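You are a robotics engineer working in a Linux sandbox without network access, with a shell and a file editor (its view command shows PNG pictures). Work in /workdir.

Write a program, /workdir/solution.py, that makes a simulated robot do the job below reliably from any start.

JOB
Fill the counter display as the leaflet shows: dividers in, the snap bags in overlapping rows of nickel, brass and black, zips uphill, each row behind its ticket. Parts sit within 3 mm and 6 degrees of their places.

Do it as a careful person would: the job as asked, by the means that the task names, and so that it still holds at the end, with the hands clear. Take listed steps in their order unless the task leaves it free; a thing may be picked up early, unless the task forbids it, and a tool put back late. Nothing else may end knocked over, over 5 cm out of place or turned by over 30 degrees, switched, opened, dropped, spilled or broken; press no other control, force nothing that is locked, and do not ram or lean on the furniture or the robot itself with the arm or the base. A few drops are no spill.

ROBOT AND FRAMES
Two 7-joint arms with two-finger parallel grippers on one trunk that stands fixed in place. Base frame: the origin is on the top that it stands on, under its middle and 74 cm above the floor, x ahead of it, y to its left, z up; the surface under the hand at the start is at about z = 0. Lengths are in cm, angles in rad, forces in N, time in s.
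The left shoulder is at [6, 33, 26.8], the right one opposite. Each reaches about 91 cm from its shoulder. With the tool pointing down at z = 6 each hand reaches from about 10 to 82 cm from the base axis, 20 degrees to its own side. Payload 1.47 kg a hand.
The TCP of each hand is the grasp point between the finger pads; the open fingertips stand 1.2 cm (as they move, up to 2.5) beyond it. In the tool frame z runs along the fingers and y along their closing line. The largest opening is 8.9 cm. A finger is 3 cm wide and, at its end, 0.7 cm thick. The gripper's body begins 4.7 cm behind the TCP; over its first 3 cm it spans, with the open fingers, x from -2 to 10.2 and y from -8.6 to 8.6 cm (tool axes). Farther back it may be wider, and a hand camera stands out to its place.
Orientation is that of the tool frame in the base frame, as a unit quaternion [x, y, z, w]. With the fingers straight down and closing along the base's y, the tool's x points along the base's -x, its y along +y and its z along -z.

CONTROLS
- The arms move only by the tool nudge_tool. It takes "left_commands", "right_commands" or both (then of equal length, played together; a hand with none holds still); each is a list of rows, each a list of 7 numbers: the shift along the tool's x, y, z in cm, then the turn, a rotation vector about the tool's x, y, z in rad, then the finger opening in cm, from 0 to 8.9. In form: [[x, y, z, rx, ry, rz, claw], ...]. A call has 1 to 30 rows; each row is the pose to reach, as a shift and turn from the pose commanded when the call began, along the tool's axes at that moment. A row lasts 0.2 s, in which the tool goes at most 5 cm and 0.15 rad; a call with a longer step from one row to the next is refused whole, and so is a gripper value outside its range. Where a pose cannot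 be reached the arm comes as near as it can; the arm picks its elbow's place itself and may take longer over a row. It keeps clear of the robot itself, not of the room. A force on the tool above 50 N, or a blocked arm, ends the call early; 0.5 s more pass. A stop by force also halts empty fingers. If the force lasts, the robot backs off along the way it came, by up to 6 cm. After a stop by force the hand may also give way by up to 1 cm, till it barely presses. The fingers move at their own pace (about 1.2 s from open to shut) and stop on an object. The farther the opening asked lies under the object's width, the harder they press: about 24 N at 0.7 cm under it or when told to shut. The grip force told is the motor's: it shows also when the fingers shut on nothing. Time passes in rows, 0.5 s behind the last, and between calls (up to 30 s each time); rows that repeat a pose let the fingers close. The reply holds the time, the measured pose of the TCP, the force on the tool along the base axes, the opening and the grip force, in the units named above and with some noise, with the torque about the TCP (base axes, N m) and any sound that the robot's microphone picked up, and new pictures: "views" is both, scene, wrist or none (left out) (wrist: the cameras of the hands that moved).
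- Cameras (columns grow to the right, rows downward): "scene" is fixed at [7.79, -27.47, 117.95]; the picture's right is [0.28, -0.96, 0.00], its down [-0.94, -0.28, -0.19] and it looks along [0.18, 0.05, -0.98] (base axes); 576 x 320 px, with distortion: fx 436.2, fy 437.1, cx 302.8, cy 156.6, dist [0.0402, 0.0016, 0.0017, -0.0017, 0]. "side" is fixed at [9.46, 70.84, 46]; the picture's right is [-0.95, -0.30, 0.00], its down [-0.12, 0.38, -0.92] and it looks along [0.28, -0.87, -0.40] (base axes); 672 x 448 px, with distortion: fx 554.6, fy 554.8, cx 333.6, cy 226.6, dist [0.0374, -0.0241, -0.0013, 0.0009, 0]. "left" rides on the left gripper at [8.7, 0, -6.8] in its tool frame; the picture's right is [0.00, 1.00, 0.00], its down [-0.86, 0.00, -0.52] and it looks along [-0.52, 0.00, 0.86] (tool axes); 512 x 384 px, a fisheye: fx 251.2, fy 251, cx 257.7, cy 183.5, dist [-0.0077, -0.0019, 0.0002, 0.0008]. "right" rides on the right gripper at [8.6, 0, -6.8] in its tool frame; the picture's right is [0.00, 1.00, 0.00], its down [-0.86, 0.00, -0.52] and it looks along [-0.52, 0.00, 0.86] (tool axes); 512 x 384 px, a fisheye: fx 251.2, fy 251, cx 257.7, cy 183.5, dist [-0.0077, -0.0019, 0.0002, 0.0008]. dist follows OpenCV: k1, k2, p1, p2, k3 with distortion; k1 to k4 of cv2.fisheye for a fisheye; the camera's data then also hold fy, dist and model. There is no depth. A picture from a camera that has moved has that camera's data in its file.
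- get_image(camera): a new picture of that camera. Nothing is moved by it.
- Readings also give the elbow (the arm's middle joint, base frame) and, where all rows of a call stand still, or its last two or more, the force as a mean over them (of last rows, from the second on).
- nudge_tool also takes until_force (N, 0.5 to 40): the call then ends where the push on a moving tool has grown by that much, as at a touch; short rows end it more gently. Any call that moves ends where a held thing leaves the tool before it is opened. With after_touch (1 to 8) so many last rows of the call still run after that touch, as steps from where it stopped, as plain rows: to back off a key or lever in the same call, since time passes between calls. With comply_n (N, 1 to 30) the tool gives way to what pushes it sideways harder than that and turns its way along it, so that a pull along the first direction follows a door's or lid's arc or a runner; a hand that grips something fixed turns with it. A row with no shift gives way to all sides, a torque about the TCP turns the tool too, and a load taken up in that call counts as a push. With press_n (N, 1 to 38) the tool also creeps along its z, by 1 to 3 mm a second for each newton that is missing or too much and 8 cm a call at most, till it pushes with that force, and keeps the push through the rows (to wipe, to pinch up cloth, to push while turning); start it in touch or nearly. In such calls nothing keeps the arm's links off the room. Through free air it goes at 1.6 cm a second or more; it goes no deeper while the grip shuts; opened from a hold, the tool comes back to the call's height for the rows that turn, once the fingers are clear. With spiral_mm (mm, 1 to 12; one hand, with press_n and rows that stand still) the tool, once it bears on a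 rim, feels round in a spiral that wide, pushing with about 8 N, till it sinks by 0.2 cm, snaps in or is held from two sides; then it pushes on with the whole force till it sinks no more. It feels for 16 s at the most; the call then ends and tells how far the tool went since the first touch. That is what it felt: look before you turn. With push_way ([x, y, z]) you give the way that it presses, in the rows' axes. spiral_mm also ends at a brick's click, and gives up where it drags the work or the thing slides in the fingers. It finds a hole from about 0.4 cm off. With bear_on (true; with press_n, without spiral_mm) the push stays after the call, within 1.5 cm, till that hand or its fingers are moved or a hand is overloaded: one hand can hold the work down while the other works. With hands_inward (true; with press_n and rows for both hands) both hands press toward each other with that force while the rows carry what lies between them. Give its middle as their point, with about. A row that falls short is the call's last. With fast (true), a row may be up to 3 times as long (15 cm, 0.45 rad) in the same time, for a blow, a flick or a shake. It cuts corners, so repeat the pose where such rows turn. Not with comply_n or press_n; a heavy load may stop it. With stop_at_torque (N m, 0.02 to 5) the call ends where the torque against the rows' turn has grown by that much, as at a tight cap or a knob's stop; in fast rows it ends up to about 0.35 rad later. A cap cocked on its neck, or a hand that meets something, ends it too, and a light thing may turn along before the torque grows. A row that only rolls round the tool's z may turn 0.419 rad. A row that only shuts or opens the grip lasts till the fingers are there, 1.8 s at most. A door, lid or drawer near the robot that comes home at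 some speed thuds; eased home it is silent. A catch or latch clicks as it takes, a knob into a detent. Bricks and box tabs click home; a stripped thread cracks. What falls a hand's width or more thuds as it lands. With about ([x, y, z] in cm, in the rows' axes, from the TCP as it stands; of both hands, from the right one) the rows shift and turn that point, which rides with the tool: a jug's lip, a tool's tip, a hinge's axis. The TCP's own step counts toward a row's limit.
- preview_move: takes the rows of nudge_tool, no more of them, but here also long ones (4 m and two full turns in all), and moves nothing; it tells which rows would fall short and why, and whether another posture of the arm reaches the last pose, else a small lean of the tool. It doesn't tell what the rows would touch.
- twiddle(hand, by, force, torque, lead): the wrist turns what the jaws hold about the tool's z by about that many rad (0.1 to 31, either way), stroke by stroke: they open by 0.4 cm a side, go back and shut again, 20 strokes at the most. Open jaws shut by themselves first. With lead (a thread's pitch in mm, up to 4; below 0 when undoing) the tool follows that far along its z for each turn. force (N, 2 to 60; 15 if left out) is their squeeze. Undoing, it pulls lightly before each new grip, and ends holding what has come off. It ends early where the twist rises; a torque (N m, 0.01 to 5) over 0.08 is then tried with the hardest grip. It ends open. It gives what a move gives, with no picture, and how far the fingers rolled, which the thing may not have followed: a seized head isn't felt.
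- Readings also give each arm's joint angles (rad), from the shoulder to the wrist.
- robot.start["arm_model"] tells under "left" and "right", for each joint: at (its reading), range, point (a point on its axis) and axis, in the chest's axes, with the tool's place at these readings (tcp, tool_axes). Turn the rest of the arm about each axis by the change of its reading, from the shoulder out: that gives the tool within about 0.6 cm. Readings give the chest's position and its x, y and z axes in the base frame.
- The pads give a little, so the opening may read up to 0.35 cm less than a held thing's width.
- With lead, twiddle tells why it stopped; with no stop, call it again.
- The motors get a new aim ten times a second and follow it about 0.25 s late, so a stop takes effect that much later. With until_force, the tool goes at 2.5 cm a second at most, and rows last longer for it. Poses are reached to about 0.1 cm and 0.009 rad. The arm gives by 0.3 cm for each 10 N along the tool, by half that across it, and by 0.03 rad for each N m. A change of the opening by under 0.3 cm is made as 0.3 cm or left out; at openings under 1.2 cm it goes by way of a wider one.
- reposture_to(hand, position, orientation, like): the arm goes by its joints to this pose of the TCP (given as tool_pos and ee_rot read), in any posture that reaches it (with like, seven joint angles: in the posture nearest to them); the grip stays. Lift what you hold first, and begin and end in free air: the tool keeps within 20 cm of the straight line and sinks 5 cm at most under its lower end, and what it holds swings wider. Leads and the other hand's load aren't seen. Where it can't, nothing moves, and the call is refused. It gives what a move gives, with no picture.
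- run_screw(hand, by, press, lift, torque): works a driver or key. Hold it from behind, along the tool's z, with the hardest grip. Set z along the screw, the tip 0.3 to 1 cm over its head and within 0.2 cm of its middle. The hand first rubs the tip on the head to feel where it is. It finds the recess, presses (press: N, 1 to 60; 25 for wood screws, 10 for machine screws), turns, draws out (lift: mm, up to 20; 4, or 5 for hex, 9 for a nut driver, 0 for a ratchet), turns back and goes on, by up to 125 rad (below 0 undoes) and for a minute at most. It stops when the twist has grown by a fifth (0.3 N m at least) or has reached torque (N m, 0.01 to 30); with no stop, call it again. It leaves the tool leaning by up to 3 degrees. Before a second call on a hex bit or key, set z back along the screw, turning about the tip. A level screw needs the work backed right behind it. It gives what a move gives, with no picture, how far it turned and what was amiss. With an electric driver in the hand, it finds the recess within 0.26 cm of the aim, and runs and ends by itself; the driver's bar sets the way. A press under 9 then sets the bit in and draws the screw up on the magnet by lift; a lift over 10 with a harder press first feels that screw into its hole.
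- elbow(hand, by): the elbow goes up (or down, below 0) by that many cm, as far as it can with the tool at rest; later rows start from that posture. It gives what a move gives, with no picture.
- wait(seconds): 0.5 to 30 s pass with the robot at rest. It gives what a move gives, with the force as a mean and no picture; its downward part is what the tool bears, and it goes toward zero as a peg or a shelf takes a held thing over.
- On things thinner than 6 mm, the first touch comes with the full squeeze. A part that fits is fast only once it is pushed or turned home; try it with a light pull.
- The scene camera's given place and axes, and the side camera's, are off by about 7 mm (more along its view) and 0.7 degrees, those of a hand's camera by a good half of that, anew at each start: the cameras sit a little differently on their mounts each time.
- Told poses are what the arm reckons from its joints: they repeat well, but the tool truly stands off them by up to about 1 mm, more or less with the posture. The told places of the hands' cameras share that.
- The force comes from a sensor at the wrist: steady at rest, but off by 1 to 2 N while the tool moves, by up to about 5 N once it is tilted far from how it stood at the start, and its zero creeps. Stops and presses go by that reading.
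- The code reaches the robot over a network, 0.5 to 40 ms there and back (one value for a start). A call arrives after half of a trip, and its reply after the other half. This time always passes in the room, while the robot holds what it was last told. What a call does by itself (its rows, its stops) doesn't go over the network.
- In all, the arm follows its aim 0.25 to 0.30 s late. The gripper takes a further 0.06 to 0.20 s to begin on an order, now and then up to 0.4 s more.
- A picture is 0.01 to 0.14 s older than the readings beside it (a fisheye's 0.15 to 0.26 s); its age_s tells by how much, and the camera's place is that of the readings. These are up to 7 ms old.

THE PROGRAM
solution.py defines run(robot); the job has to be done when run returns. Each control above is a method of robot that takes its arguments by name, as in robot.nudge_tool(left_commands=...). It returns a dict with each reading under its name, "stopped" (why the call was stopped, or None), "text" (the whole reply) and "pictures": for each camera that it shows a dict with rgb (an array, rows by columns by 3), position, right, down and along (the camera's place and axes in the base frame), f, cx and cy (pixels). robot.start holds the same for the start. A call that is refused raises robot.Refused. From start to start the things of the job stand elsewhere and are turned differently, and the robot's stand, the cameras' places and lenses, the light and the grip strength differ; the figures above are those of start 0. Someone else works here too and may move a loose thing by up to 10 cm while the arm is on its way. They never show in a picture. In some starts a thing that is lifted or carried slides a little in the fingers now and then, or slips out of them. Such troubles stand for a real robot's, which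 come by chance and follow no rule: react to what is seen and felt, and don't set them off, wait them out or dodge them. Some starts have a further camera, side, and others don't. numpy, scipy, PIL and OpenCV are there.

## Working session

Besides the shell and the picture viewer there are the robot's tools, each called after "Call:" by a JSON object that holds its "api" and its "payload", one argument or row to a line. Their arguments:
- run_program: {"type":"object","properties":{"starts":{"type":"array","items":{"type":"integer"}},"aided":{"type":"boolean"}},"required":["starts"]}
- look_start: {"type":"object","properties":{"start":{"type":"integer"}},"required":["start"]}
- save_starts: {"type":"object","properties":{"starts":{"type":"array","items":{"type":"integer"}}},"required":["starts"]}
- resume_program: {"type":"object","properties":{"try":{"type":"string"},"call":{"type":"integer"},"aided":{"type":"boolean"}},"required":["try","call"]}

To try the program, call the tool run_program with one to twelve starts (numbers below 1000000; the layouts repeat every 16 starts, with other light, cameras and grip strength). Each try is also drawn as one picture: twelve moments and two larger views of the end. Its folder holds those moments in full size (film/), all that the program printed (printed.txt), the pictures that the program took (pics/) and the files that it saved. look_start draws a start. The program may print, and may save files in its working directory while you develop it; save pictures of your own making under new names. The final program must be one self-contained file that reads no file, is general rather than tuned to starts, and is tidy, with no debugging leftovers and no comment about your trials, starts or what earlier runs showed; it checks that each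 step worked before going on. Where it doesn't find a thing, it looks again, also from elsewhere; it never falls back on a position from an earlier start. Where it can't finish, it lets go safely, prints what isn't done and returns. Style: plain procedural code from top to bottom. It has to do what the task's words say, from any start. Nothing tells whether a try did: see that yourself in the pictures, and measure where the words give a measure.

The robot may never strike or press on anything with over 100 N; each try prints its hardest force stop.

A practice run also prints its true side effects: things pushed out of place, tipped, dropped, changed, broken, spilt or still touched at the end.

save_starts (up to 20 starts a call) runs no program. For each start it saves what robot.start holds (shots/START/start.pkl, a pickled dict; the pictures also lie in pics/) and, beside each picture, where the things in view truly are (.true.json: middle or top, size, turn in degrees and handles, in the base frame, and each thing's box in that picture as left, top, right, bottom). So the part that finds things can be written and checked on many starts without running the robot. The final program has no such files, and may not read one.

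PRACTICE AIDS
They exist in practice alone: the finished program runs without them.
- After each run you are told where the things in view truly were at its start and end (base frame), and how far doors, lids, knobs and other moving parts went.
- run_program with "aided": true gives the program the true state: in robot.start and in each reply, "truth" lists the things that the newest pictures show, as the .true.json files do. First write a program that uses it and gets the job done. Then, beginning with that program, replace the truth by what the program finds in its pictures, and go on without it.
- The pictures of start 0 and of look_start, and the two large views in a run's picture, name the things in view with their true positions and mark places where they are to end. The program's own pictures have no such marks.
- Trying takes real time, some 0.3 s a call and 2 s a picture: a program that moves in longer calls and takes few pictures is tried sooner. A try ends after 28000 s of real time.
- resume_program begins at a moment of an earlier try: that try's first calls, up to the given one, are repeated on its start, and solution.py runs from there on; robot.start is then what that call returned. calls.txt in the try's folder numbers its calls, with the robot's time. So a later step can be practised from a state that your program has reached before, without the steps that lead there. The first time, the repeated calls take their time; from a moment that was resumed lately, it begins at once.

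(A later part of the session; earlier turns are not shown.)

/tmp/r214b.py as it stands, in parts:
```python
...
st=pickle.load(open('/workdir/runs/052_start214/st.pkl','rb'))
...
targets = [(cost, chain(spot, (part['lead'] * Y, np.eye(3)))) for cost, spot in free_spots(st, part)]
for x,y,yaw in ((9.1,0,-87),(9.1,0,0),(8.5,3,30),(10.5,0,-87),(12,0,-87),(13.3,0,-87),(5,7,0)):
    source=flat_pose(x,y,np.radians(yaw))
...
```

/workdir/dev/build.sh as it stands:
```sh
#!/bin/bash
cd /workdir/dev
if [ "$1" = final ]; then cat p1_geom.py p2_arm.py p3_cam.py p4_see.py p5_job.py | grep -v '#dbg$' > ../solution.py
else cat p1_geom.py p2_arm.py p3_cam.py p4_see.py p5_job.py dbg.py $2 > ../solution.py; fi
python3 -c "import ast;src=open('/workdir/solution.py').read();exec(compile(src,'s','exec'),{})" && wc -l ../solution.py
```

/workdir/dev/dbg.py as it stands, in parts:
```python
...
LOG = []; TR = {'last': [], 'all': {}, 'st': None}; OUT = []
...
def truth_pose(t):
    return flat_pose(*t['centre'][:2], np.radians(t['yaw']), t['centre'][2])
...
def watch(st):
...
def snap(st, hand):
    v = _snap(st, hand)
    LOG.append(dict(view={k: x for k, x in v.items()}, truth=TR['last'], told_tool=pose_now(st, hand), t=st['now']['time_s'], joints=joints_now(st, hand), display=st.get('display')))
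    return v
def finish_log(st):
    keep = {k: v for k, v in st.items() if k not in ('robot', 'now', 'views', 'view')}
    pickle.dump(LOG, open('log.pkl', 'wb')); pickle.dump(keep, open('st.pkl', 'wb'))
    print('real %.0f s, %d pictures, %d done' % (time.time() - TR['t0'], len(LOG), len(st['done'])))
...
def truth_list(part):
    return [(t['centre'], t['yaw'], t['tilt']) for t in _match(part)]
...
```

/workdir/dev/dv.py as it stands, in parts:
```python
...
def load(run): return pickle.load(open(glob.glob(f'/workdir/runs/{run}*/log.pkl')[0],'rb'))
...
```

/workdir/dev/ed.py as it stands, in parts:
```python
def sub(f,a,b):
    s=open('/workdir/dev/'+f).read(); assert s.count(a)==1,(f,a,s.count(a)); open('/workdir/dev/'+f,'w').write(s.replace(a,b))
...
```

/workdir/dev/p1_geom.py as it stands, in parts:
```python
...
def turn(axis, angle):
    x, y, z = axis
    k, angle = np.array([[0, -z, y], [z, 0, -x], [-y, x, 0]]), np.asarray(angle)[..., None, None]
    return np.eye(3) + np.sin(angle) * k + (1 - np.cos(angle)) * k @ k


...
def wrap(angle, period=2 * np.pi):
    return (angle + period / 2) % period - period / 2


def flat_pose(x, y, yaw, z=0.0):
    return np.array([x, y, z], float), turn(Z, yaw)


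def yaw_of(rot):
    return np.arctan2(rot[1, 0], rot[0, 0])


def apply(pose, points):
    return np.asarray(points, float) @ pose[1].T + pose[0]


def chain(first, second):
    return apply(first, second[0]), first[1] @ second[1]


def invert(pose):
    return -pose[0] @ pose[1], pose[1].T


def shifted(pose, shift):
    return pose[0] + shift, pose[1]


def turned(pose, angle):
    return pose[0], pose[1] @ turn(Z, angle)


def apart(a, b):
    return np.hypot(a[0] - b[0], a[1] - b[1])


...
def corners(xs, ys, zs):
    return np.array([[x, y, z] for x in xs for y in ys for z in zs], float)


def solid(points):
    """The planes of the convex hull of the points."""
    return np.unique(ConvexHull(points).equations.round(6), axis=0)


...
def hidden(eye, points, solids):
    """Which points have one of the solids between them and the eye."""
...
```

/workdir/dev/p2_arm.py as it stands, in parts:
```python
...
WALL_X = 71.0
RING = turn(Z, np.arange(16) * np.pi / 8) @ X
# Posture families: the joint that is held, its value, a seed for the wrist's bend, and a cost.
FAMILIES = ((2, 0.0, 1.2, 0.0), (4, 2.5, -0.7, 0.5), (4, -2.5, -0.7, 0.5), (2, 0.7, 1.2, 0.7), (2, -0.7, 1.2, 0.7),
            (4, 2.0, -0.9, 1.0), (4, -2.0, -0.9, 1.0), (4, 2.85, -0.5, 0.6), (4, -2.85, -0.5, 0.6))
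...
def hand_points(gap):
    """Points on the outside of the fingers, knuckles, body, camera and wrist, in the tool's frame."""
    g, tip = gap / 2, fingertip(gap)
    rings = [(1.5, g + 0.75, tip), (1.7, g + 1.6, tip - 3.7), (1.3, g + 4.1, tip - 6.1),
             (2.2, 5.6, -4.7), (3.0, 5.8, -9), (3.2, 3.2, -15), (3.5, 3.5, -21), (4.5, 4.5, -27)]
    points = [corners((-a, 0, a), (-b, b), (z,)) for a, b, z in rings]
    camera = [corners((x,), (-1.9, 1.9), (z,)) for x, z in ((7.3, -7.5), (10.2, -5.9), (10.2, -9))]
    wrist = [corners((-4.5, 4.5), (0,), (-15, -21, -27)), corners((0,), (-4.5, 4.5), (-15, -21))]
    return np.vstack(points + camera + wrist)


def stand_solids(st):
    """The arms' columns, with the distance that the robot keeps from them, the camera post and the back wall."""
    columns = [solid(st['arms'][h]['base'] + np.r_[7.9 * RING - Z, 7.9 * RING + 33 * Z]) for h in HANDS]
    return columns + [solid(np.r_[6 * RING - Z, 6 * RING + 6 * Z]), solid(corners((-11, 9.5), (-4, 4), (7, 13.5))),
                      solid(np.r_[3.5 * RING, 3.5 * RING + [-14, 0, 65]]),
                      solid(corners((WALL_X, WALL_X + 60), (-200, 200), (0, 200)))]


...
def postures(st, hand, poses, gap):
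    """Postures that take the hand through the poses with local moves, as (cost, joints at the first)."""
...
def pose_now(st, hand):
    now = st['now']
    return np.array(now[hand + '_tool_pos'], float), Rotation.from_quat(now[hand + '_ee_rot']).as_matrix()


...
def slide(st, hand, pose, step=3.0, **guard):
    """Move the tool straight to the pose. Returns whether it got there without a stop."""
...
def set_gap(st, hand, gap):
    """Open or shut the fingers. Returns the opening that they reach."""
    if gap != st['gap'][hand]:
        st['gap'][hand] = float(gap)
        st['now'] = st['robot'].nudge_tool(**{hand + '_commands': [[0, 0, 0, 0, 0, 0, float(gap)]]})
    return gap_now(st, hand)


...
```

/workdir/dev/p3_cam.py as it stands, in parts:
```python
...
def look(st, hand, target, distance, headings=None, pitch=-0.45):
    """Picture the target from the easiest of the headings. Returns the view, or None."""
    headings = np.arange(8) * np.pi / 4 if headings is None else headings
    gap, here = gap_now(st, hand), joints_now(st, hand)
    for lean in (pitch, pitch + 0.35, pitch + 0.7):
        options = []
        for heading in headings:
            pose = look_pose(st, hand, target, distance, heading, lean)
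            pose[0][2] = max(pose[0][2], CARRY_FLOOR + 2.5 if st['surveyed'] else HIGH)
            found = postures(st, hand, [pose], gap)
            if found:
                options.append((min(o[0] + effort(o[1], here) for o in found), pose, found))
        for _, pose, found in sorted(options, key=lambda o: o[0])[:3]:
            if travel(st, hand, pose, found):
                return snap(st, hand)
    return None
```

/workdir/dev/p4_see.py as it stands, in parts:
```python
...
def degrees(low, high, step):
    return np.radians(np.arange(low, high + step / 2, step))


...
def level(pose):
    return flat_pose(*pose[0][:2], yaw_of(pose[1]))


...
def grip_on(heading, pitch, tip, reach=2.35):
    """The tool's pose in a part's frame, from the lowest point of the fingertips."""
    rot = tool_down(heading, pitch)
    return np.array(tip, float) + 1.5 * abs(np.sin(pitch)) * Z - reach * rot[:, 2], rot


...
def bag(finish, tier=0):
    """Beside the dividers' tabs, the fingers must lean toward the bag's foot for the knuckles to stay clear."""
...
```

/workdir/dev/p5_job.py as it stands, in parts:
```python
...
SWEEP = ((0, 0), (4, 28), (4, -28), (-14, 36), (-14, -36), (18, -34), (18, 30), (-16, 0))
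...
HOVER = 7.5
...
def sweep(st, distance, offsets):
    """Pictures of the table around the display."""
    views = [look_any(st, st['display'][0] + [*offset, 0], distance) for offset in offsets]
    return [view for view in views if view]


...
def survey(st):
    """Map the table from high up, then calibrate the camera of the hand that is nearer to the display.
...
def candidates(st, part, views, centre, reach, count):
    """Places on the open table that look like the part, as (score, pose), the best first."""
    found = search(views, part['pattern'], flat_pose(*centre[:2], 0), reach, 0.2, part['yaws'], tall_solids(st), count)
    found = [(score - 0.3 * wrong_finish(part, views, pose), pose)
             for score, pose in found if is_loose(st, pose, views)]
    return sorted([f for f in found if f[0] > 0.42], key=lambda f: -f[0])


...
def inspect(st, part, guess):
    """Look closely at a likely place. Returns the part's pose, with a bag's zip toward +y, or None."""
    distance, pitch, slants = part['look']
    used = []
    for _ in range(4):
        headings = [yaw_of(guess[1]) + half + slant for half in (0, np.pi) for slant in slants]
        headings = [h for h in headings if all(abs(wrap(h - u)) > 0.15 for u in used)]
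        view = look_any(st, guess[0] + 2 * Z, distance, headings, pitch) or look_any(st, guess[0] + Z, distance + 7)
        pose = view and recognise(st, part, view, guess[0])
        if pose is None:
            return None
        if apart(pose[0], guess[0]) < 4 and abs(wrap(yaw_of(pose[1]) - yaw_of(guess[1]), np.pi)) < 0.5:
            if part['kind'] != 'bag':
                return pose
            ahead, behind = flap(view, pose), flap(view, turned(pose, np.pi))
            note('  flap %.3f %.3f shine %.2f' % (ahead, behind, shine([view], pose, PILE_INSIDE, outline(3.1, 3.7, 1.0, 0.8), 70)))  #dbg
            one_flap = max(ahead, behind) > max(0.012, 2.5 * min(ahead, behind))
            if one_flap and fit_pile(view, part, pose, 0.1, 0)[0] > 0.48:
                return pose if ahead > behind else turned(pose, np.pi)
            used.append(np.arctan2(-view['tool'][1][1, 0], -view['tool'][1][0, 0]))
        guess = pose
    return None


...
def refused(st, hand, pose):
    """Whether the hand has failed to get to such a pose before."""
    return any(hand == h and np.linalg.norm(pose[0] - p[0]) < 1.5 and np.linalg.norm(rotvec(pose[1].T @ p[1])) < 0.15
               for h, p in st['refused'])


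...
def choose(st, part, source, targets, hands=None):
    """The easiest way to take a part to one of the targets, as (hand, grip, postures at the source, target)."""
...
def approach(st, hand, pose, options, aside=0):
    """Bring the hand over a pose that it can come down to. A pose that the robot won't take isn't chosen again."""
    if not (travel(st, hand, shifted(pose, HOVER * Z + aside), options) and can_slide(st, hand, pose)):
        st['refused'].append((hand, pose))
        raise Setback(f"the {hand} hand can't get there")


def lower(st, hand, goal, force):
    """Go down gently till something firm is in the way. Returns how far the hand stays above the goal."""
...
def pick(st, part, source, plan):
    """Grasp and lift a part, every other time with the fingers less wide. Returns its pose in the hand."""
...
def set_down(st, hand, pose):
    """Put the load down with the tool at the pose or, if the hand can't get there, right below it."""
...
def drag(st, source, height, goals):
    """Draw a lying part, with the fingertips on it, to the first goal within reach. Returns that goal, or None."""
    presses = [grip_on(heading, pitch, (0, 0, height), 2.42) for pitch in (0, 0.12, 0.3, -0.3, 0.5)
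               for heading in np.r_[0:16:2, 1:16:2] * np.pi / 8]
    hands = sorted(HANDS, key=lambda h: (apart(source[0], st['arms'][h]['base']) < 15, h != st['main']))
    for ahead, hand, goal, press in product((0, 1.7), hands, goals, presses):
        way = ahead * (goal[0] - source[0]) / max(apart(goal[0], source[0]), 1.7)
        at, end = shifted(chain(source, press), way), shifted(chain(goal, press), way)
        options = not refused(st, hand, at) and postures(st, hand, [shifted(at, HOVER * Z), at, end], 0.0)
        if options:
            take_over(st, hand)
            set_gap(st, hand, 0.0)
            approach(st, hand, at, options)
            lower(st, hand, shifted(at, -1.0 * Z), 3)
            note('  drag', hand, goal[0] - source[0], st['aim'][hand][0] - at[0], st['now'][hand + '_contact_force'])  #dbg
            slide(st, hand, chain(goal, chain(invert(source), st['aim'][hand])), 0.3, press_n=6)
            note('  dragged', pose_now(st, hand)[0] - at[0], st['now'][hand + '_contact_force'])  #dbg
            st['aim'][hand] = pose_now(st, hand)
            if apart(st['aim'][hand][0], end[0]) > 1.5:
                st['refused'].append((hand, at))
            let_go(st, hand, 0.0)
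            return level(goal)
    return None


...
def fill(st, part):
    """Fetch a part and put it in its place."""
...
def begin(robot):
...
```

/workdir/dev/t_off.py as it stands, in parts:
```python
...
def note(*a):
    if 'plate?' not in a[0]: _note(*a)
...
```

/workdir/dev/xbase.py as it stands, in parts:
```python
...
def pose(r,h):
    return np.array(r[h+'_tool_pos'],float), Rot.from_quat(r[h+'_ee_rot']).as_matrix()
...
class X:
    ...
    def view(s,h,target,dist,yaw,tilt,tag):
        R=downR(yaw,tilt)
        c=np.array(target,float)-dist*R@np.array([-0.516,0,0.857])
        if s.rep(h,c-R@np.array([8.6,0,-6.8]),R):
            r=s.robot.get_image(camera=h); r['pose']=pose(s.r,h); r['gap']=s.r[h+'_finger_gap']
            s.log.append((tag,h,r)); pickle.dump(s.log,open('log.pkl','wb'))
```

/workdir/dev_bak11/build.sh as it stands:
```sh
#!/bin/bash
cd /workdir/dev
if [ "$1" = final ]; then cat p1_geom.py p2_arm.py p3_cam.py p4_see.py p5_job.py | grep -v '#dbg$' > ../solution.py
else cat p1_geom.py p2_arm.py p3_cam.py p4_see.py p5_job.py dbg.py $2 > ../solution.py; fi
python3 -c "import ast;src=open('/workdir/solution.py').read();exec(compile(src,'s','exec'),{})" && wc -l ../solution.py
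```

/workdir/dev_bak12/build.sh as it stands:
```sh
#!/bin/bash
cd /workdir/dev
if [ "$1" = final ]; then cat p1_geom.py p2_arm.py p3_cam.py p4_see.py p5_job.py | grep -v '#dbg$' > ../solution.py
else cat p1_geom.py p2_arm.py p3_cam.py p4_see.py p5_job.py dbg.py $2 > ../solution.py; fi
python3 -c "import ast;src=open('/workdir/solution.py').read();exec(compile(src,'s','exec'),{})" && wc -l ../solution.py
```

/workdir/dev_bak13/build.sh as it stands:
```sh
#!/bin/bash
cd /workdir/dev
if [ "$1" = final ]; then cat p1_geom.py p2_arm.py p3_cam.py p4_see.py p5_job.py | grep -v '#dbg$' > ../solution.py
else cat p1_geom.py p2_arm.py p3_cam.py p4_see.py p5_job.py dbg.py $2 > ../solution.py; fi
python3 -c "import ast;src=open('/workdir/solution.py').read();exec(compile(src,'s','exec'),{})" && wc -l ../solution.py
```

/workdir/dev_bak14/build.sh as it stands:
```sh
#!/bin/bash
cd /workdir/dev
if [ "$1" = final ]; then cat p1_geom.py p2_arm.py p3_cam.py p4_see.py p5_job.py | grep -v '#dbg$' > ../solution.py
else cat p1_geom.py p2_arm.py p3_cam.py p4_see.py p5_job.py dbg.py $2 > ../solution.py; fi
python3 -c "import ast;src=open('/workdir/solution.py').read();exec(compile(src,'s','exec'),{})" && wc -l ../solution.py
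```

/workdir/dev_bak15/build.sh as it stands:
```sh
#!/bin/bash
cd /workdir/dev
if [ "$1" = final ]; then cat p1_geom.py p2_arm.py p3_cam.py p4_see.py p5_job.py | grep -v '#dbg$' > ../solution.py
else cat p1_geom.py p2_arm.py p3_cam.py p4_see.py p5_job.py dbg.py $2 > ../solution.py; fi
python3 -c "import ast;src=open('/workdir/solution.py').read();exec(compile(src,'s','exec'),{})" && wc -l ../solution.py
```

```bash
cd /workdir/dev; cat > e41.py <<'E'
from ed import *
f='p2_arm.py'
sub(f,'''RING = turn(Z, np.arange(16) * np.pi / 8) @ X
''','''RING = turn(Z, np.arange(16) * np.pi / 8) @ X
OVERHANG = solid(corners((-11, 9.5), (-4, 4), (7, 13.5)))
''')
sub(f,'''    return columns + [solid(np.r_[6 * RING - Z, 6 * RING + 6 * Z]), solid(corners((-11, 9.5), (-4, 4), (7, 13.5))),
''','''    return columns + [solid(np.r_[6 * RING - Z, 6 * RING + 6 * Z]), OVERHANG,
''')
sub(f,'''    wrist = [corners((-4.5, 4.5), (0,), (-15, -21, -27)), corners((0,), (-4.5, 4.5), (-15, -21))]
    return np.vstack(points + camera + wrist)
''','''    flanks = [corners((-a, a), (0,), (z,)) for a, z in ((2.2, -4.7), (3.0, -9), (4.5, -15), (4.5, -21), (4.5, -27))]
    return np.vstack([*points, *camera, *flanks, corners((0,), (-4.5, 4.5), (-15, -21))])
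''')
f='p3_cam.py'
sub(f,'''            found = postures(st, hand, [pose], gap)
            if found:
''','''            covered = hidden(apply(pose, st['lens'][hand][0]), target * [1, 1, 0] + 2 * (RING + Z), [OVERHANG]).any()
            found = (not covered or lean > pitch + 0.5) and postures(st, hand, [pose], gap)
            if found:
''')
f='p5_job.py'
sub(f,'''    used = []
    for _ in range(4):
''','''    used, seen = [], False
    for _ in range(4):
''')
sub(f,'''        if pose is None:
            return None
        if apart(pose[0], guess[0]) < 4 and abs(wrap(yaw_of(pose[1]) - yaw_of(guess[1]), np.pi)) < 0.5:
''','''        seen = seen or bool(pose)
        if not (view and seen):
            return None
        near = pose and apart(pose[0], guess[0]) < 4 and abs(wrap(yaw_of(pose[1]) - yaw_of(guess[1]), np.pi)) < 0.5
        if near:
''')
sub(f,'''            used.append(np.arctan2(-view['tool'][1][1, 0], -view['tool'][1][0, 0]))
        guess = pose
''','''        if near or not pose:
            used.append(np.arctan2(-view['tool'][1][1, 0], -view['tool'][1][0, 0]))
        guess = pose or guess
''')
sub(f,'''        options = not refused(st, hand, at) and postures(st, hand, [shifted(at, HOVER * Z), at, end], 0.0)
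''','''        way_in = [shifted(at, share * (HOVER * Z + 2.5 * way)) for share in (1, 0.6, 0)]
        options = not refused(st, hand, at) and postures(st, hand, [*way_in, end], 0.0)
''')
sub(f,'''            approach(st, hand, at, options)
            lower(st, hand, shifted(at, -1.0 * Z), 3)
''','''            approach(st, hand, at, options, 2.5 * way)
            lower(st, hand, shifted(at, -Z - way / 3), 3)
''')
sub(f,'''    """Draw a lying part, with the fingertips on it, to the first goal within reach. Returns that goal, or None."""
''','''    """Draw a lying part, with the fingertips on it, to the first goal within reach. Returns that goal, or None.

    Where there is no room over its middle, the hand comes in aslant and presses on its near end."""
''')
E
python e41.py; grep -n "def solid" -B2 -A6 p1_geom.py; ./build.sh dev >/dev/null; sed -i 's/way = ahead \* (goal\[0\] - source\[0\]) \/ max(apart(goal\[0\], source\[0\]), 1.7)/&/' /tmp/r214b.py; python - <<'E'
s=open('/tmp/r214b.py').read()
s=s.replace("[shifted(at, HOVER * Z), at, end]","[*[shifted(at, k*(HOVER * Z+2.5*way)) for k in (1,0.6,0)], end]").replace("(5,7,0))","(5,7,0),(7.5,0,0),(8.3,0,-90),(7,4,60))")
open('/tmp/r214b.py','w').write(s)
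E
python /tmp/r214b.py; cat x_tk.py | head -60
```

```text
91-
92-
93:def solid(points):
94-    """The planes of the convex hull of the points."""
95-    return np.unique(ConvexHull(points).equations.round(6), axis=0)
96-
97-
98-def placed(pose, planes):
99-    normals = planes[:, :3] @ pose[1].T
(9.1, 0, -87) plan ('right', array([-0.  , -0.68, -0.73])) goals [[11.6, 6.0], [11.6, -6.0], [15.1, 2.5], [13.7, -4.6], [13.7, 4.6]] drag (1.7, 'right', array([11.6,  6. ,  0. ]), np.float64(5.11), 0.5) 1.4
(9.1, 0, 0) plan None goals [[9.1, 6.5], [11.6, 6.0], [13.7, 4.6], [15.6, 0.0], [15.1, 2.5]] drag (1.7, 'right', array([11.6,  6. ,  0. ]), np.float64(3.53), 0.3) 0.9
(8.5, 3, 30) plan None goals [[8.5, 9.5], [11.0, 9.0], [13.1, 7.6], [6.0, 9.0]] drag (1.7, 'right', array([8.5, 9.5, 0. ]), np.float64(3.14), 0.12) 0.8
(10.5, 0, -87) plan ('right', array([ 0.  , -0.19, -0.98])) goals [[16.5, 2.5], [17.0, 0.0], [16.5, -2.5], [10.5, 6.5], [13.0, 6.0]] drag (1.7, 'right', array([16.5,  2.5,  0. ]), np.float64(4.71), 0.12) 1.5
(12, 0, -87) plan ('right', array([ 0.  , -0.19, -0.98])) goals [[18.0, 2.5], [18.5, 0.0], [18.0, -2.5], [16.6, 4.6], [16.6, -4.6]] drag (0, 'right', array([18. ,  2.5,  0. ]), np.float64(4.71), 0.12) 1.5
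(13.3, 0, -87) plan ('right', array([ 0.  , -0.19, -0.98])) goals [[19.3, 2.5], [19.8, 0.0], [17.9, 4.6], [17.0, 1.5], [17.3, 0.0]] drag (0, 'right', array([19.3,  2.5,  0. ]), np.float64(4.71), 0) 1.7
(5, 7, 0) plan None goals [[9.6, 11.6], [2.5, 13.0], [6.5, 10.7], [5.0, 11.0], [8.7, 8.5]] drag (0, 'right', array([ 9.6, 11.6,  0. ]), np.float64(4.71), 0.12) 1.9
(7.5, 0, 0) plan None goals [[10.0, 6.0], [7.5, 6.5]] drag None 0.3
(8.3, 0, -90) plan ('right', array([-0.  , -0.68, -0.73])) goals [[10.8, 6.0], [10.8, -6.0], [12.9, 4.6], [14.8, 0.0], [12.9, -4.6]] drag (1.7, 'right', array([12.9,  4.6,  0. ]), np.float64(4.71), 0.3) 1.2
(7, 4, 60) plan None goals [[7.0, 10.5], [9.5, 10.0], [4.5, 10.0]] drag (1.7, 'right', array([ 7. , 10.5,  0. ]), np.float64(3.14), 0.12) 0.5
# dev harness: tickets only; each is gripped high (as if slid) and/or aimed a little off
MODE = {}
_hover = hover
def hover(st, part, hand, hold, target, heights=()):
    at = _hover(st, part, hand, hold, target, heights)
    off = MODE.pop('off', None)
    if off is not None:
        note('OFF', off); at = shifted(at, st['display'][1] @ off)
    return at
_grasp = grasp
def grasp(st, part, hand):
    sag = MODE.pop('sag', 0)
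    if sag:
        note('SAG', sag); slide(st, hand, shifted(st['aim'][hand], sag * Z), 0.5)
    return _grasp(st, part, hand)
def run(robot):
    st = begin(robot); watch(st)
    MODE['rng'] = rng = np.random.default_rng(int(abs(robot.start['pictures']['scene']['position'][0] * 1000 + robot.start['left_tool_pos'][1] * 77)))
    try:
        survey(st)
        for finish in ('brass', 'black', 'nickel'):
            MODE['sag'] = rng.uniform(0.6, 1.25); part = ticket(finish)
            MODE['off'] = np.array([rng.uniform(-0.25, 0.25), rng.uniform(-0.1, 0.1), 0])
            try: fill(st, part); note('RECOVERED', part['name'], part['failures'])
            except Setback as reason: note('GAVE UP', reason)
    except Setback as reason: note('GAVE UP', reason)
    finally:
        finish_log(st)
MOST_FAILURES = 5
SWEEP = SWEEP[:3]
```

```bash
cd /workdir/dev; python - <<'E'
import json,glob,numpy as np
for s in range(16):
    T={}
    for f in glob.glob(f'/workdir/shots/{s}/**/*.true.json',recursive=True):
        d=json.load(open(f)); d=d if isinstance(d,list) else d.get('things',d)
        for t in d:
            c=t.get('centre') or t.get('top') or t.get('middle'); T[(t['name'],tuple(np.round(c[:2])))]=c
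    near=sorted((round(float(np.hypot(c[0]-12,c[1])),1),k[0][:14],k[1]) for k,c in T.items())[:3]
    print(s,[(a,b,tuple(map(int,c))) for a,b,c in near])
E
```

```text
0 [(10.3, 'nickel snap ba', (22, 0)), (12.7, 'black snap bag', (21, 9)), (22.6, 'brass snap bag', (24, 19))]
1 [(7.0, 'nickel snap ba', (19, 1)), (14.2, 'black snap bag', (22, 10)), (18.1, 'brass snap bag', (17, 18))]
2 [(8.0, 'black snap bag', (19, 5)), (9.7, 'nickel snap ba', (15, -9)), (17.4, 'brass snap bag', (18, 16))]
3 [(21.3, 'black snap cap', (33, 2)), (22.0, 'nickel snap ba', (5, 21)), (25.3, 'nickel ticket', (28, 19))]
4 [(6.1, 'black snap bag', (13, 6)), (8.2, 'nickel snap ba', (20, -2)), (21.9, 'brass snap bag', (21, 20))]
5 [(7.8, 'nickel snap ba', (17, -6)), (12.7, 'brass snap bag', (11, 13)), (17.6, 'black snap bag', (25, 12))]
6 [(3.5, 'black snap bag', (13, 3)), (11.5, 'nickel snap ba', (12, -12)), (14.5, 'brass snap bag', (13, 14))]
7 [(8.8, 'nickel snap ba', (21, 1)), (10.9, 'black snap bag', (20, 8)), (17.2, 'brass snap bag', (14, 17))]
8 [(6.4, 'nickel snap ba', (18, -1)), (17.0, 'black snap bag', (26, 10)), (18.2, 'brass snap bag', (14, 18))]
9 [(4.8, 'nickel snap ba', (12, -5)), (9.6, 'black snap bag', (20, 6)), (17.9, 'brass snap bag', (15, 18))]
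10 [(7.7, 'black snap bag', (14, 7)), (10.7, 'nickel snap ba', (22, -2)), (21.8, 'brass snap bag', (34, -2))]
11 [(1.7, 'nickel snap ba', (13, -1)), (12.7, 'black snap bag', (22, 7)), (18.3, 'brass snap bag', (30, -1))]
12 [(6.9, 'black snap bag', (18, 4)), (11.3, 'nickel snap ba', (15, -11)), (19.9, 'brass snap bag', (32, 0))]
13 [(5.6, 'black snap bag', (11, 6)), (10.8, 'nickel snap ba', (23, -1)), (21.1, 'brass snap bag', (24, 18))]
14 [(5.5, 'brass snap bag', (12, 6)), (13.5, 'nickel snap ba', (26, -1)), (17.4, 'black snap bag', (25, 12))]
15 [(5.3, 'black snap bag', (15, 4)), (10.8, 'nickel snap ba', (12, -11)), (15.2, 'brass snap bag', (27, -1))]
```

```bash
cd /workdir/dev; cat > x_ov.py <<'E'
# dev harness: the bag nearest to the camera post is pushed under its overhang, then fetched
_guesses = guesses
def guesses(st, part, spot):
    yield from [MODE['first']] * 2
    for offset in SWEEP[::-1][:1] + SWEEP[:1]:
        for view in sweep(st, 34, [offset]):
            found = candidates(st, part, [view], view['camera'][0], 26, 12)
            note('sweep', offset, ['%.2f (%.0f,%.0f)' % (s, *p[0][:2]) for s, p in found[:5]])
            yield from [pose for _, pose in found if np.hypot(*pose[0][:2]) < 15]
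MODE = {}
def run(robot):
    st = begin(robot); watch(st)
    rng = np.random.default_rng(int(abs(robot.start['pictures']['scene']['position'][0] * 1000 + robot.start['left_tool_pos'][1] * 77)))
    try:
        survey(st)
        T = {}
        for e in LOG:
            for t in e['truth']:
                if 'snap bag' in t['name']: T[tuple(np.round(t['centre'][:2]))] = t
        t = min(T.values(), key=lambda t: apart(t['centre'], np.array([12, 0, 0])))
        part = bag(t['name'].split()[0], 2); part['failures'] = 0
        source = inspect(st, part, level(chain(truth_pose(t), (-1.0 * Y, np.eye(3)))))
        y = rng.uniform(-2, 2)
        for _ in range(10):
            place = flat_pose(14.5, y, rng.uniform(-3.14, 3.14))
            plan = choose(st, part, source, [(0, chain(invert(st['display']), place))])
            if plan: break
        hold = pick(st, part, source, plan); set_down(st, plan[0], chain(place, invert(hold))); hand = plan[0]
        a = yaw_of(place[1]); ext = max(apply(turned(flat_pose(0, 0, 0), a), corners((-2.6, 2.6), (-3.2, 4.0), (0,)))[:, 0] * -1)
        x = max(5.2 + ext * 0.9, 8.0)
        note('PLACE', place[0], np.degrees(a), 'to x', x)
        for heading in (0, np.pi):
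            at, end = (chain(flat_pose(px + 1.5, y, 0), grip_on(heading, 0.6 * np.cos(heading) * s, (0, 0, 1.7), 2.42)) for px, s in ((14.5, 1), (x, 1)))
            if at[1][0, 2] > 0: at, end = (chain(flat_pose(px + 1.5, y, 0), grip_on(heading, -0.6 * np.cos(heading), (0, 0, 1.7), 2.42)) for px in (14.5, x))
            options = postures(st, hand, [shifted(at, HOVER * Z), at, end], 0.0)
            if options: break
        set_gap(st, hand, 0.0); approach(st, hand, at, options); lower(st, hand, shifted(at, -Z), 3)
        slide(st, hand, shifted(st['aim'][hand], end[0] - at[0]), 0.3, press_n=6); st['aim'][hand] = pose_now(st, hand)
        slide(st, hand, shifted(st['aim'][hand], 1.5 * Z), 0.5); slide(st, hand, shifted(st['aim'][hand], 7 * Z + 7 * X)); set_gap(st, hand, 5.4)
        snap(st, hand); note('PUSHED', truth_list(part))
        st['emptied'] = []; MODE['first'] = level(source)
        fill(st, part); note('RECOVERED', part['name'], part['failures'])
    except Setback as reason: note('GAVE UP', reason)
    finally:
        finish_log(st)
MOST_FAILURES = 8
E
./build.sh dev x_ov.py
```

```text
2072 ../solution.py
```

Call:
{"api": "run_program", "payload": {
  "starts": [22,43,36,41,45,62],
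  "aided": true
}}

```text
start 22: the program ran to its end; ended at 101 s after 64 calls; force stops 0; side effects: none; picture: runs/053_start22/film.png
truly, at the start (base frame, cm): counter display middle [32.9, -18.0, 2.3], turned -89.0 degrees; nickel snap bag middle [12.1, -11.5, 0.9], turned -72.0 degrees; nickel snap bag middle [48.7, 1.6, 0.9], turned -103.0 degrees; nickel snap bag middle [16.7, -58.6, 0.9], turned -109.0 degrees; brass snap bag middle [12.7, 14.5, 0.9], turned 160.0 degrees; brass snap bag middle [36.4, 4.3, 0.9], turned -95.0 degrees; brass snap bag middle [17.5, -37.6, 0.9], turned 161.0 degrees; black snap bag middle [13.3, 3.2, 0.9], turned -85.0 degrees; black snap bag middle [28.0, 19.9, 0.9], turned -95.0 degrees; black snap bag middle [17.0, -48.2, 0.9], turned -105.0 degrees; row divider middle [42.6, -48.2, 2.7], turned -12.0 degrees; row divider middle [46.1, -48.9, 2.7], turned -12.0 degrees; nickel ticket middle [32.4, -56.8, 2.2], turned -90.0 degrees; brass ticket middle [32.5, -41.2, 2.2], turned -90.0 degrees; black ticket middle [32.4, -49.0, 2.2], turned -90.0 degrees; white snap cap middle [27.8, -72.6, 0.9], turned -90.0 degrees
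truly, at the end (base frame, cm): counter display middle [32.9, -18.0, 2.3], turned -89.0 degrees; nickel snap bag middle [12.1, -11.5, 0.9], turned -72.0 degrees; nickel snap bag middle [48.7, 1.6, 0.9], turned -103.0 degrees; nickel snap bag middle [16.7, -58.6, 0.9], turned -109.0 degrees; brass snap bag middle [12.7, 14.5, 0.9], turned 160.0 degrees; brass snap bag middle [36.4, 4.3, 0.9], turned -95.0 degrees; brass snap bag middle [17.5, -37.6, 0.9], turned 161.0 degrees; black snap bag middle [9.0, 0.0, 0.9], turned -110.0 degrees; black snap bag middle [28.0, 19.9, 0.9], turned -95.0 degrees; black snap bag middle [17.0, -48.2, 0.9], turned -105.0 degrees; row divider middle [42.6, -48.2, 2.7], turned -12.0 degrees; row divider middle [46.1, -48.9, 2.7], turned -12.0 degrees; nickel ticket middle [32.4, -56.8, 2.2], turned -90.0 degrees; brass ticket middle [32.5, -41.2, 2.2], turned -90.0 degrees; black ticket middle [32.4, -49.0, 2.2], turned -90.0 degrees; counter display leaflet middle [63.5, -25.5, 13.3], turned -91.0 degrees
real 154 s, 14 pictures, 0 done

start 43: the program ran to its end; ended at 255 s after 156 calls; force stops 0; side effects: none; picture: runs/053_start43/film.png
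truly, at the start (base frame, cm): counter display middle [27.3, -20.2, 2.3], turned -84.0 degrees; nickel snap bag middle [13.3, -1.1, 0.9], turned -80.0 degrees; nickel snap bag middle [37.7, 7.2, 0.9], turned -93.0 degrees; nickel snap bag middle [16.1, -58.6, 0.9], turned -84.0 degrees; brass snap bag middle [18.3, 18.3, 0.9], turned 33.0 degrees; brass snap bag middle [30.3, -0.9, 0.9], turned -78.0 degrees; brass snap bag middle [23.8, -39.4, 0.9], turned -100.0 degrees; black snap bag middle [22.5, 7.1, 0.9], turned -90.0 degrees; black snap bag middle [42.9, 18.4, 0.9], turned -57.0 degrees; black snap bag middle [13.6, -48.2, 0.9], turned -70.0 degrees; row divider middle [47.1, -49.2, 2.7], turned -7.0 degrees; row divider middle [50.7, -49.7, 2.7], turned -7.0 degrees; nickel ticket middle [38.5, -55.6, 2.2], turned -77.0 degrees; brass ticket middle [35.0, -40.4, 2.2], turned -77.0 degrees; black ticket middle [36.8, -48.0, 2.2], turned -77.0 degrees; counter display leaflet middle [61.2, -15.0, 13.3], turned -87.0 degrees
truly, at the end (base frame, cm): counter display middle [27.3, -20.2, 2.3], turned -84.0 degrees; nickel snap bag middle [9.0, -2.1, 0.9], turned -128.0 degrees; nickel snap bag middle [37.7, 7.2, 0.9], turned -93.0 degrees; nickel snap bag middle [16.1, -58.6, 0.9], turned -84.0 degrees; brass snap bag middle [18.3, 18.3, 0.9], turned 33.0 degrees; brass snap bag middle [30.3, -0.9, 0.9], turned -78.0 degrees; brass snap bag middle [23.8, -39.4, 0.9], turned -100.0 degrees; black snap bag middle [22.5, 7.1, 0.9], turned -90.0 degrees; black snap bag middle [42.9, 18.4, 0.9], turned -57.0 degrees; black snap bag middle [13.6, -48.2, 0.9], turned -70.0 degrees; row divider middle [47.1, -49.2, 2.7], turned -7.0 degrees; row divider middle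 [50.7, -49.7, 2.7], turned -7.0 degrees; nickel ticket middle [38.5, -55.6, 2.2], turned -77.0 degrees; brass ticket middle [35.0, -40.4, 2.2], turned -77.0 degrees; black ticket middle [36.8, -48.0, 2.2], turned -77.0 degrees; cloth fence middle [14.5, 83.0, 0.5], turned -90.0 degrees
real 334 s, 28 pictures, 0 done

start 36: the program ran to its end; ended at 138 s after 91 calls; force stops 0; side effects: none; picture: runs/053_start36/film.png
truly, at the start (base frame, cm): counter display middle [27.5, -19.5, 2.3], turned 180.0 degrees; nickel snap bag middle [20.0, -1.9, 0.9], turned -87.0 degrees; nickel snap bag middle [37.9, 9.6, 0.9], turned -96.0 degrees; nickel snap bag middle [20.9, -57.5, 0.9], turned -82.0 degrees; brass snap bag middle [20.7, 20.1, 0.9], turned -74.0 degrees; brass snap bag middle [37.8, -2.3, 0.9], turned -75.0 degrees; brass snap bag middle [21.0, -37.5, 0.9], turned -63.0 degrees; black snap bag middle [13.1, 6.0, 0.9], turned -97.0 degrees; black snap bag middle [44.6, 19.2, 0.9], turned -77.0 degrees; black snap bag middle [17.5, -46.4, 0.9], turned -91.0 degrees; row divider middle [41.0, -46.3, 2.7], turned 11.0 degrees; row divider middle [44.6, -45.7, 2.7], turned 11.0 degrees; nickel ticket middle [32.6, -54.9, 2.2], turned -91.0 degrees; brass ticket middle [32.8, -39.3, 2.2], turned -91.0 degrees; black ticket middle [32.7, -47.1, 2.2], turned -91.0 degrees; counter display leaflet middle [61.8, -17.5, 13.3], turned -85.0 degrees
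truly, at the end (base frame, cm): counter display middle [27.5, -19.5, 2.3], turned 180.0 degrees; nickel snap bag middle [19.0, -1.8, 0.9], turned -88.0 degrees; nickel snap bag middle [37.9, 9.6, 0.9], turned -96.0 degrees; nickel snap bag middle [20.9, -57.5, 0.9], turned -82.0 degrees; brass snap bag middle [20.7, 20.1, 0.9], turned -74.0 degrees; brass snap bag middle [37.8, -2.3, 0.9], turned -75.0 degrees; brass snap bag middle [21.0, -37.5, 0.9], turned -63.0 degrees; black snap bag middle [8.3, 0.3, 0.9], turned -15.0 degrees; black snap bag middle [44.6, 19.2, 0.9], turned -77.0 degrees; black snap bag middle [17.5, -46.4, 0.9], turned -91.0 degrees; row divider middle [41.0, -46.3, 2.7], turned 11.0 degrees; row divider middle [44.6, -45.7, 2.7], turned 11.0 degrees; nickel ticket middle [32.6, -54.9, 2.2], turned -91.0 degrees; brass ticket middle [32.8, -39.3, 2.2], turned -91.0 degrees; black ticket middle [32.7, -47.1, 2.2], turned -91.0 degrees; die block middle [38.0, 80.0, 1.3], turned -90.0 degrees
real 205 s, 21 pictures, 0 done

start 41: the program crashed; ended at 43 s after 27 calls; force stops 0; side effects: none; picture: runs/053_start41/film.png
truly, at the start (base frame, cm): counter display middle [33.8, -19.4, 2.3], turned -88.0 degrees; nickel snap bag middle [11.8, -4.8, 0.9], turned -49.0 degrees; nickel snap bag middle [49.4, 8.8, 0.9], turned -73.0 degrees; nickel snap bag middle [20.6, -57.8, 0.9], turned -113.0 degrees; brass snap bag middle [15.1, 17.6, 0.9], turned -49.0 degrees; brass snap bag middle [35.6, 4.7, 0.9], turned -67.0 degrees; brass snap bag middle [23.1, -39.5, 0.9], turned -99.0 degrees; black snap bag middle [19.9, 5.5, 0.9], turned -103.0 degrees; black snap bag middle [43.0, 18.4, 0.9], turned -89.0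 degrees; black snap bag middle [17.5, -48.1, 0.9], turned -101.0 degrees; row divider middle [40.9, -45.8, 2.7], turned 4.0 degrees; row divider middle [44.5, -45.5, 2.7], turned 4.0 degrees; nickel ticket middle [34.0, -55.1, 2.2], turned -86.0 degrees; brass ticket middle [33.1, -39.6, 2.2], turned -86.0 degrees; black ticket middle [33.5, -47.3, 2.2], turned -86.0 degrees; counter display leaflet middle [60.5, -28.1, 13.3], turned -87.0 degrees
truly, at the end (base frame, cm): counter display middle [33.8, -19.4, 2.3], turned -88.0 degrees; nickel snap bag middle [11.8, -4.8, 0.9], turned -49.0 degrees; nickel snap bag middle [49.4, 8.8, 0.9], turned -73.0 degrees; nickel snap bag middle [20.6, -57.8, 0.9], turned -113.0 degrees; brass snap bag middle [15.1, 17.6, 0.9], turned -49.0 degrees; brass snap bag middle [35.6, 4.7, 0.9], turned -67.0 degrees; brass snap bag middle [23.1, -39.5, 0.9], turned -99.0 degrees; black snap bag middle [19.9, 5.5, 0.9], turned -103.0 degrees; black snap bag middle [43.0, 18.4, 0.9], turned -89.0 degrees; black snap bag middle [17.5, -48.1, 0.9], turned -101.0 degrees; row divider middle [40.9, -45.8, 2.7], turned 4.0 degrees; row divider middle [44.5, -45.5, 2.7], turned 4.0 degrees; nickel ticket middle [34.0, -55.1, 2.2], turned -86.0 degrees; brass ticket middle [33.1, -39.6, 2.2], turned -86.0 degrees; black ticket middle [33.5, -47.3, 2.2], turned -86.0 degrees; pivot pin middle [38.0, 78.0, 3.2], turned -90.0 degrees
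real 62 s, 8 pictures, 0 done
Traceback (most recent call last):
  File "solution.py", line 2054, in run
    hold = pick(st, part, source, plan); set_down(st, plan[0], chain(place, invert(hold))); hand = plan[0]
  File "solution.py", line 1308, in pick
    hand, grip, options, _ = plan
    ^^^^^^^^^^^^^^^^^^^^^^
TypeError: cannot unpack non-iterable NoneType object

start 45: the program ran to its end; ended at 370 s after 195 calls; force stops 0; side effects: none; picture: runs/053_start45/film.png
truly, at the start (base frame, cm): counter display middle [26.7, -21.3, 2.3], turned -95.0 degrees; nickel snap bag middle [22.8, -1.0, 0.9], turned -108.0 degrees; nickel snap bag middle [44.9, 9.7, 0.9], turned -84.0 degrees; nickel snap bag middle [13.3, -57.6, 0.9], turned -110.0 degrees; brass snap bag middle [23.8, 17.5, 0.9], turned -121.0 degrees; brass snap bag middle [34.4, 2.2, 0.9], turned 173.0 degrees; brass snap bag middle [20.5, -39.5, 0.9], turned -82.0 degrees; black snap bag middle [11.0, 5.5, 0.9], turned -76.0 degrees; black snap bag middle [40.2, 17.8, 0.9], turned -90.0 degrees; black snap bag middle [20.2, -47.6, 0.9], turned -86.0 degrees; row divider middle [40.7, -49.1, 2.7], turned -5.0 degrees; row divider middle [44.3, -49.4, 2.7], turned -5.0 degrees; nickel ticket middle [33.5, -55.8, 2.2], turned -90.0 degrees; brass ticket middle [33.5, -40.2, 2.2], turned -90.0 degrees; black ticket middle [33.5, -48.0, 2.2], turned -90.0 degrees; counter display leaflet middle [62.9, -26.7, 13.3], turned -97.0 degrees
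truly, at the end (base frame, cm): counter display middle [26.7, -21.3, 2.3], turned -95.0 degrees; nickel snap bag middle [22.9, -1.0, 0.9], turned -108.0 degrees; nickel snap bag middle [44.9, 9.7, 0.9], turned -84.0 degrees; nickel snap bag middle [13.3, -57.6, 0.9], turned -110.0 degrees; brass snap bag middle [23.8, 17.5, 0.9], turned -121.0 degrees; brass snap bag middle [34.4, 2.2, 0.9], turned 173.0 degrees; brass snap bag middle [20.5, -39.5, 0.9], turned -82.0 degrees; black snap bag middle [32.6, -30.0, 3.2], turned -95.0 degrees; black snap bag middle [40.2, 17.8, 0.9], turned -90.0 degrees; black snap bag middle [20.2, -47.6, 0.9], turned -86.0 degrees; row divider middle [40.7, -49.1, 2.7], turned -5.0 degrees; row divider middle [44.3, -49.4, 2.7], turned -5.0 degrees; nickel ticket middle [33.5, -55.8, 2.2], turned -90.0 degrees; brass ticket middle [33.5, -40.2, 2.2], turned -90.0 degrees; black ticket middle [33.5, -48.0, 2.2], turned -90.0 degrees; ticket rest middle [33.5, -48.0, 0.8], turned -90.0 degrees
real 437 s, 28 pictures, 1 done

start 62: the program ran to its end; ended at 220 s after 127 calls; force stops 0; side effects: none; picture: runs/053_start62/film.png
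truly, at the start (base frame, cm): counter display middle [29.9, -20.6, 2.3], turned -86.0 degrees; nickel snap bag middle [25.5, -0.7, 0.9], turned -37.0 degrees; nickel snap bag middle [36.8, 7.9, 0.9], turned -82.0 degrees; nickel snap bag middle [24.1, -58.1, 0.9], turned -108.0 degrees; brass snap bag middle [12.2, 5.5, 0.9], turned -70.0 degrees; brass snap bag middle [36.9, -2.2, 0.9], turned -81.0 degrees; brass snap bag middle [24.4, -40.1, 0.9], turned -84.0 degrees; black snap bag middle [24.8, 11.8, 0.9], turned -90.0 degrees; black snap bag middle [45.0, 19.4, 0.9], turned -87.0 degrees; black snap bag middle [22.7, -49.0, 0.9], turned -99.0 degrees; row divider middle [41.4, -50.1, 2.7], turned -2.0 degrees; row divider middle [45.0, -50.2, 2.7], turned -2.0 degrees; nickel ticket middle [33.6, -55.6, 2.2], turned -95.0 degrees; brass ticket middle [34.9, -40.1, 2.2], turned -95.0 degrees; black ticket middle [34.3, -47.9, 2.2], turned -95.0 degrees; counter display leaflet middle [62.9, -18.2, 13.3], turned -80.0 degrees
truly, at the end (base frame, cm): counter display middle [29.9, -20.6, 2.3], turned -86.0 degrees; nickel snap bag middle [25.5, -0.7, 0.9], turned -37.0 degrees; nickel snap bag middle [36.8, 7.9, 0.9], turned -82.0 degrees; nickel snap bag middle [24.1, -58.1, 0.9], turned -108.0 degrees; brass snap bag middle [36.4, -20.0, 3.2], turned -85.0 degrees; brass snap bag middle [36.9, -2.2, 0.9], turned -81.0 degrees; brass snap bag middle [24.4, -40.1, 0.9], turned -84.0 degrees; black snap bag middle [24.8, 11.8, 0.9], turned -90.0 degrees; black snap bag middle [45.0, 19.4, 0.9], turned -87.0 degrees; black snap bag middle [22.7, -49.0, 0.9], turned -99.0 degrees; row divider middle [41.4, -50.1, 2.7], turned -2.0 degrees; row divider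 middle [45.0, -50.2, 2.7], turned -2.0 degrees; nickel ticket middle [33.6, -55.6, 2.2], turned -95.0 degrees; brass ticket middle [34.9, -40.1, 2.2], turned -95.0 degrees; black ticket middle [34.3, -47.9, 2.2], turned -95.0 degrees; counter display leaflet middle [62.9, -18.2, 13.3], turned -80.0 degrees
real 294 s, 22 pictures, 1 done
```

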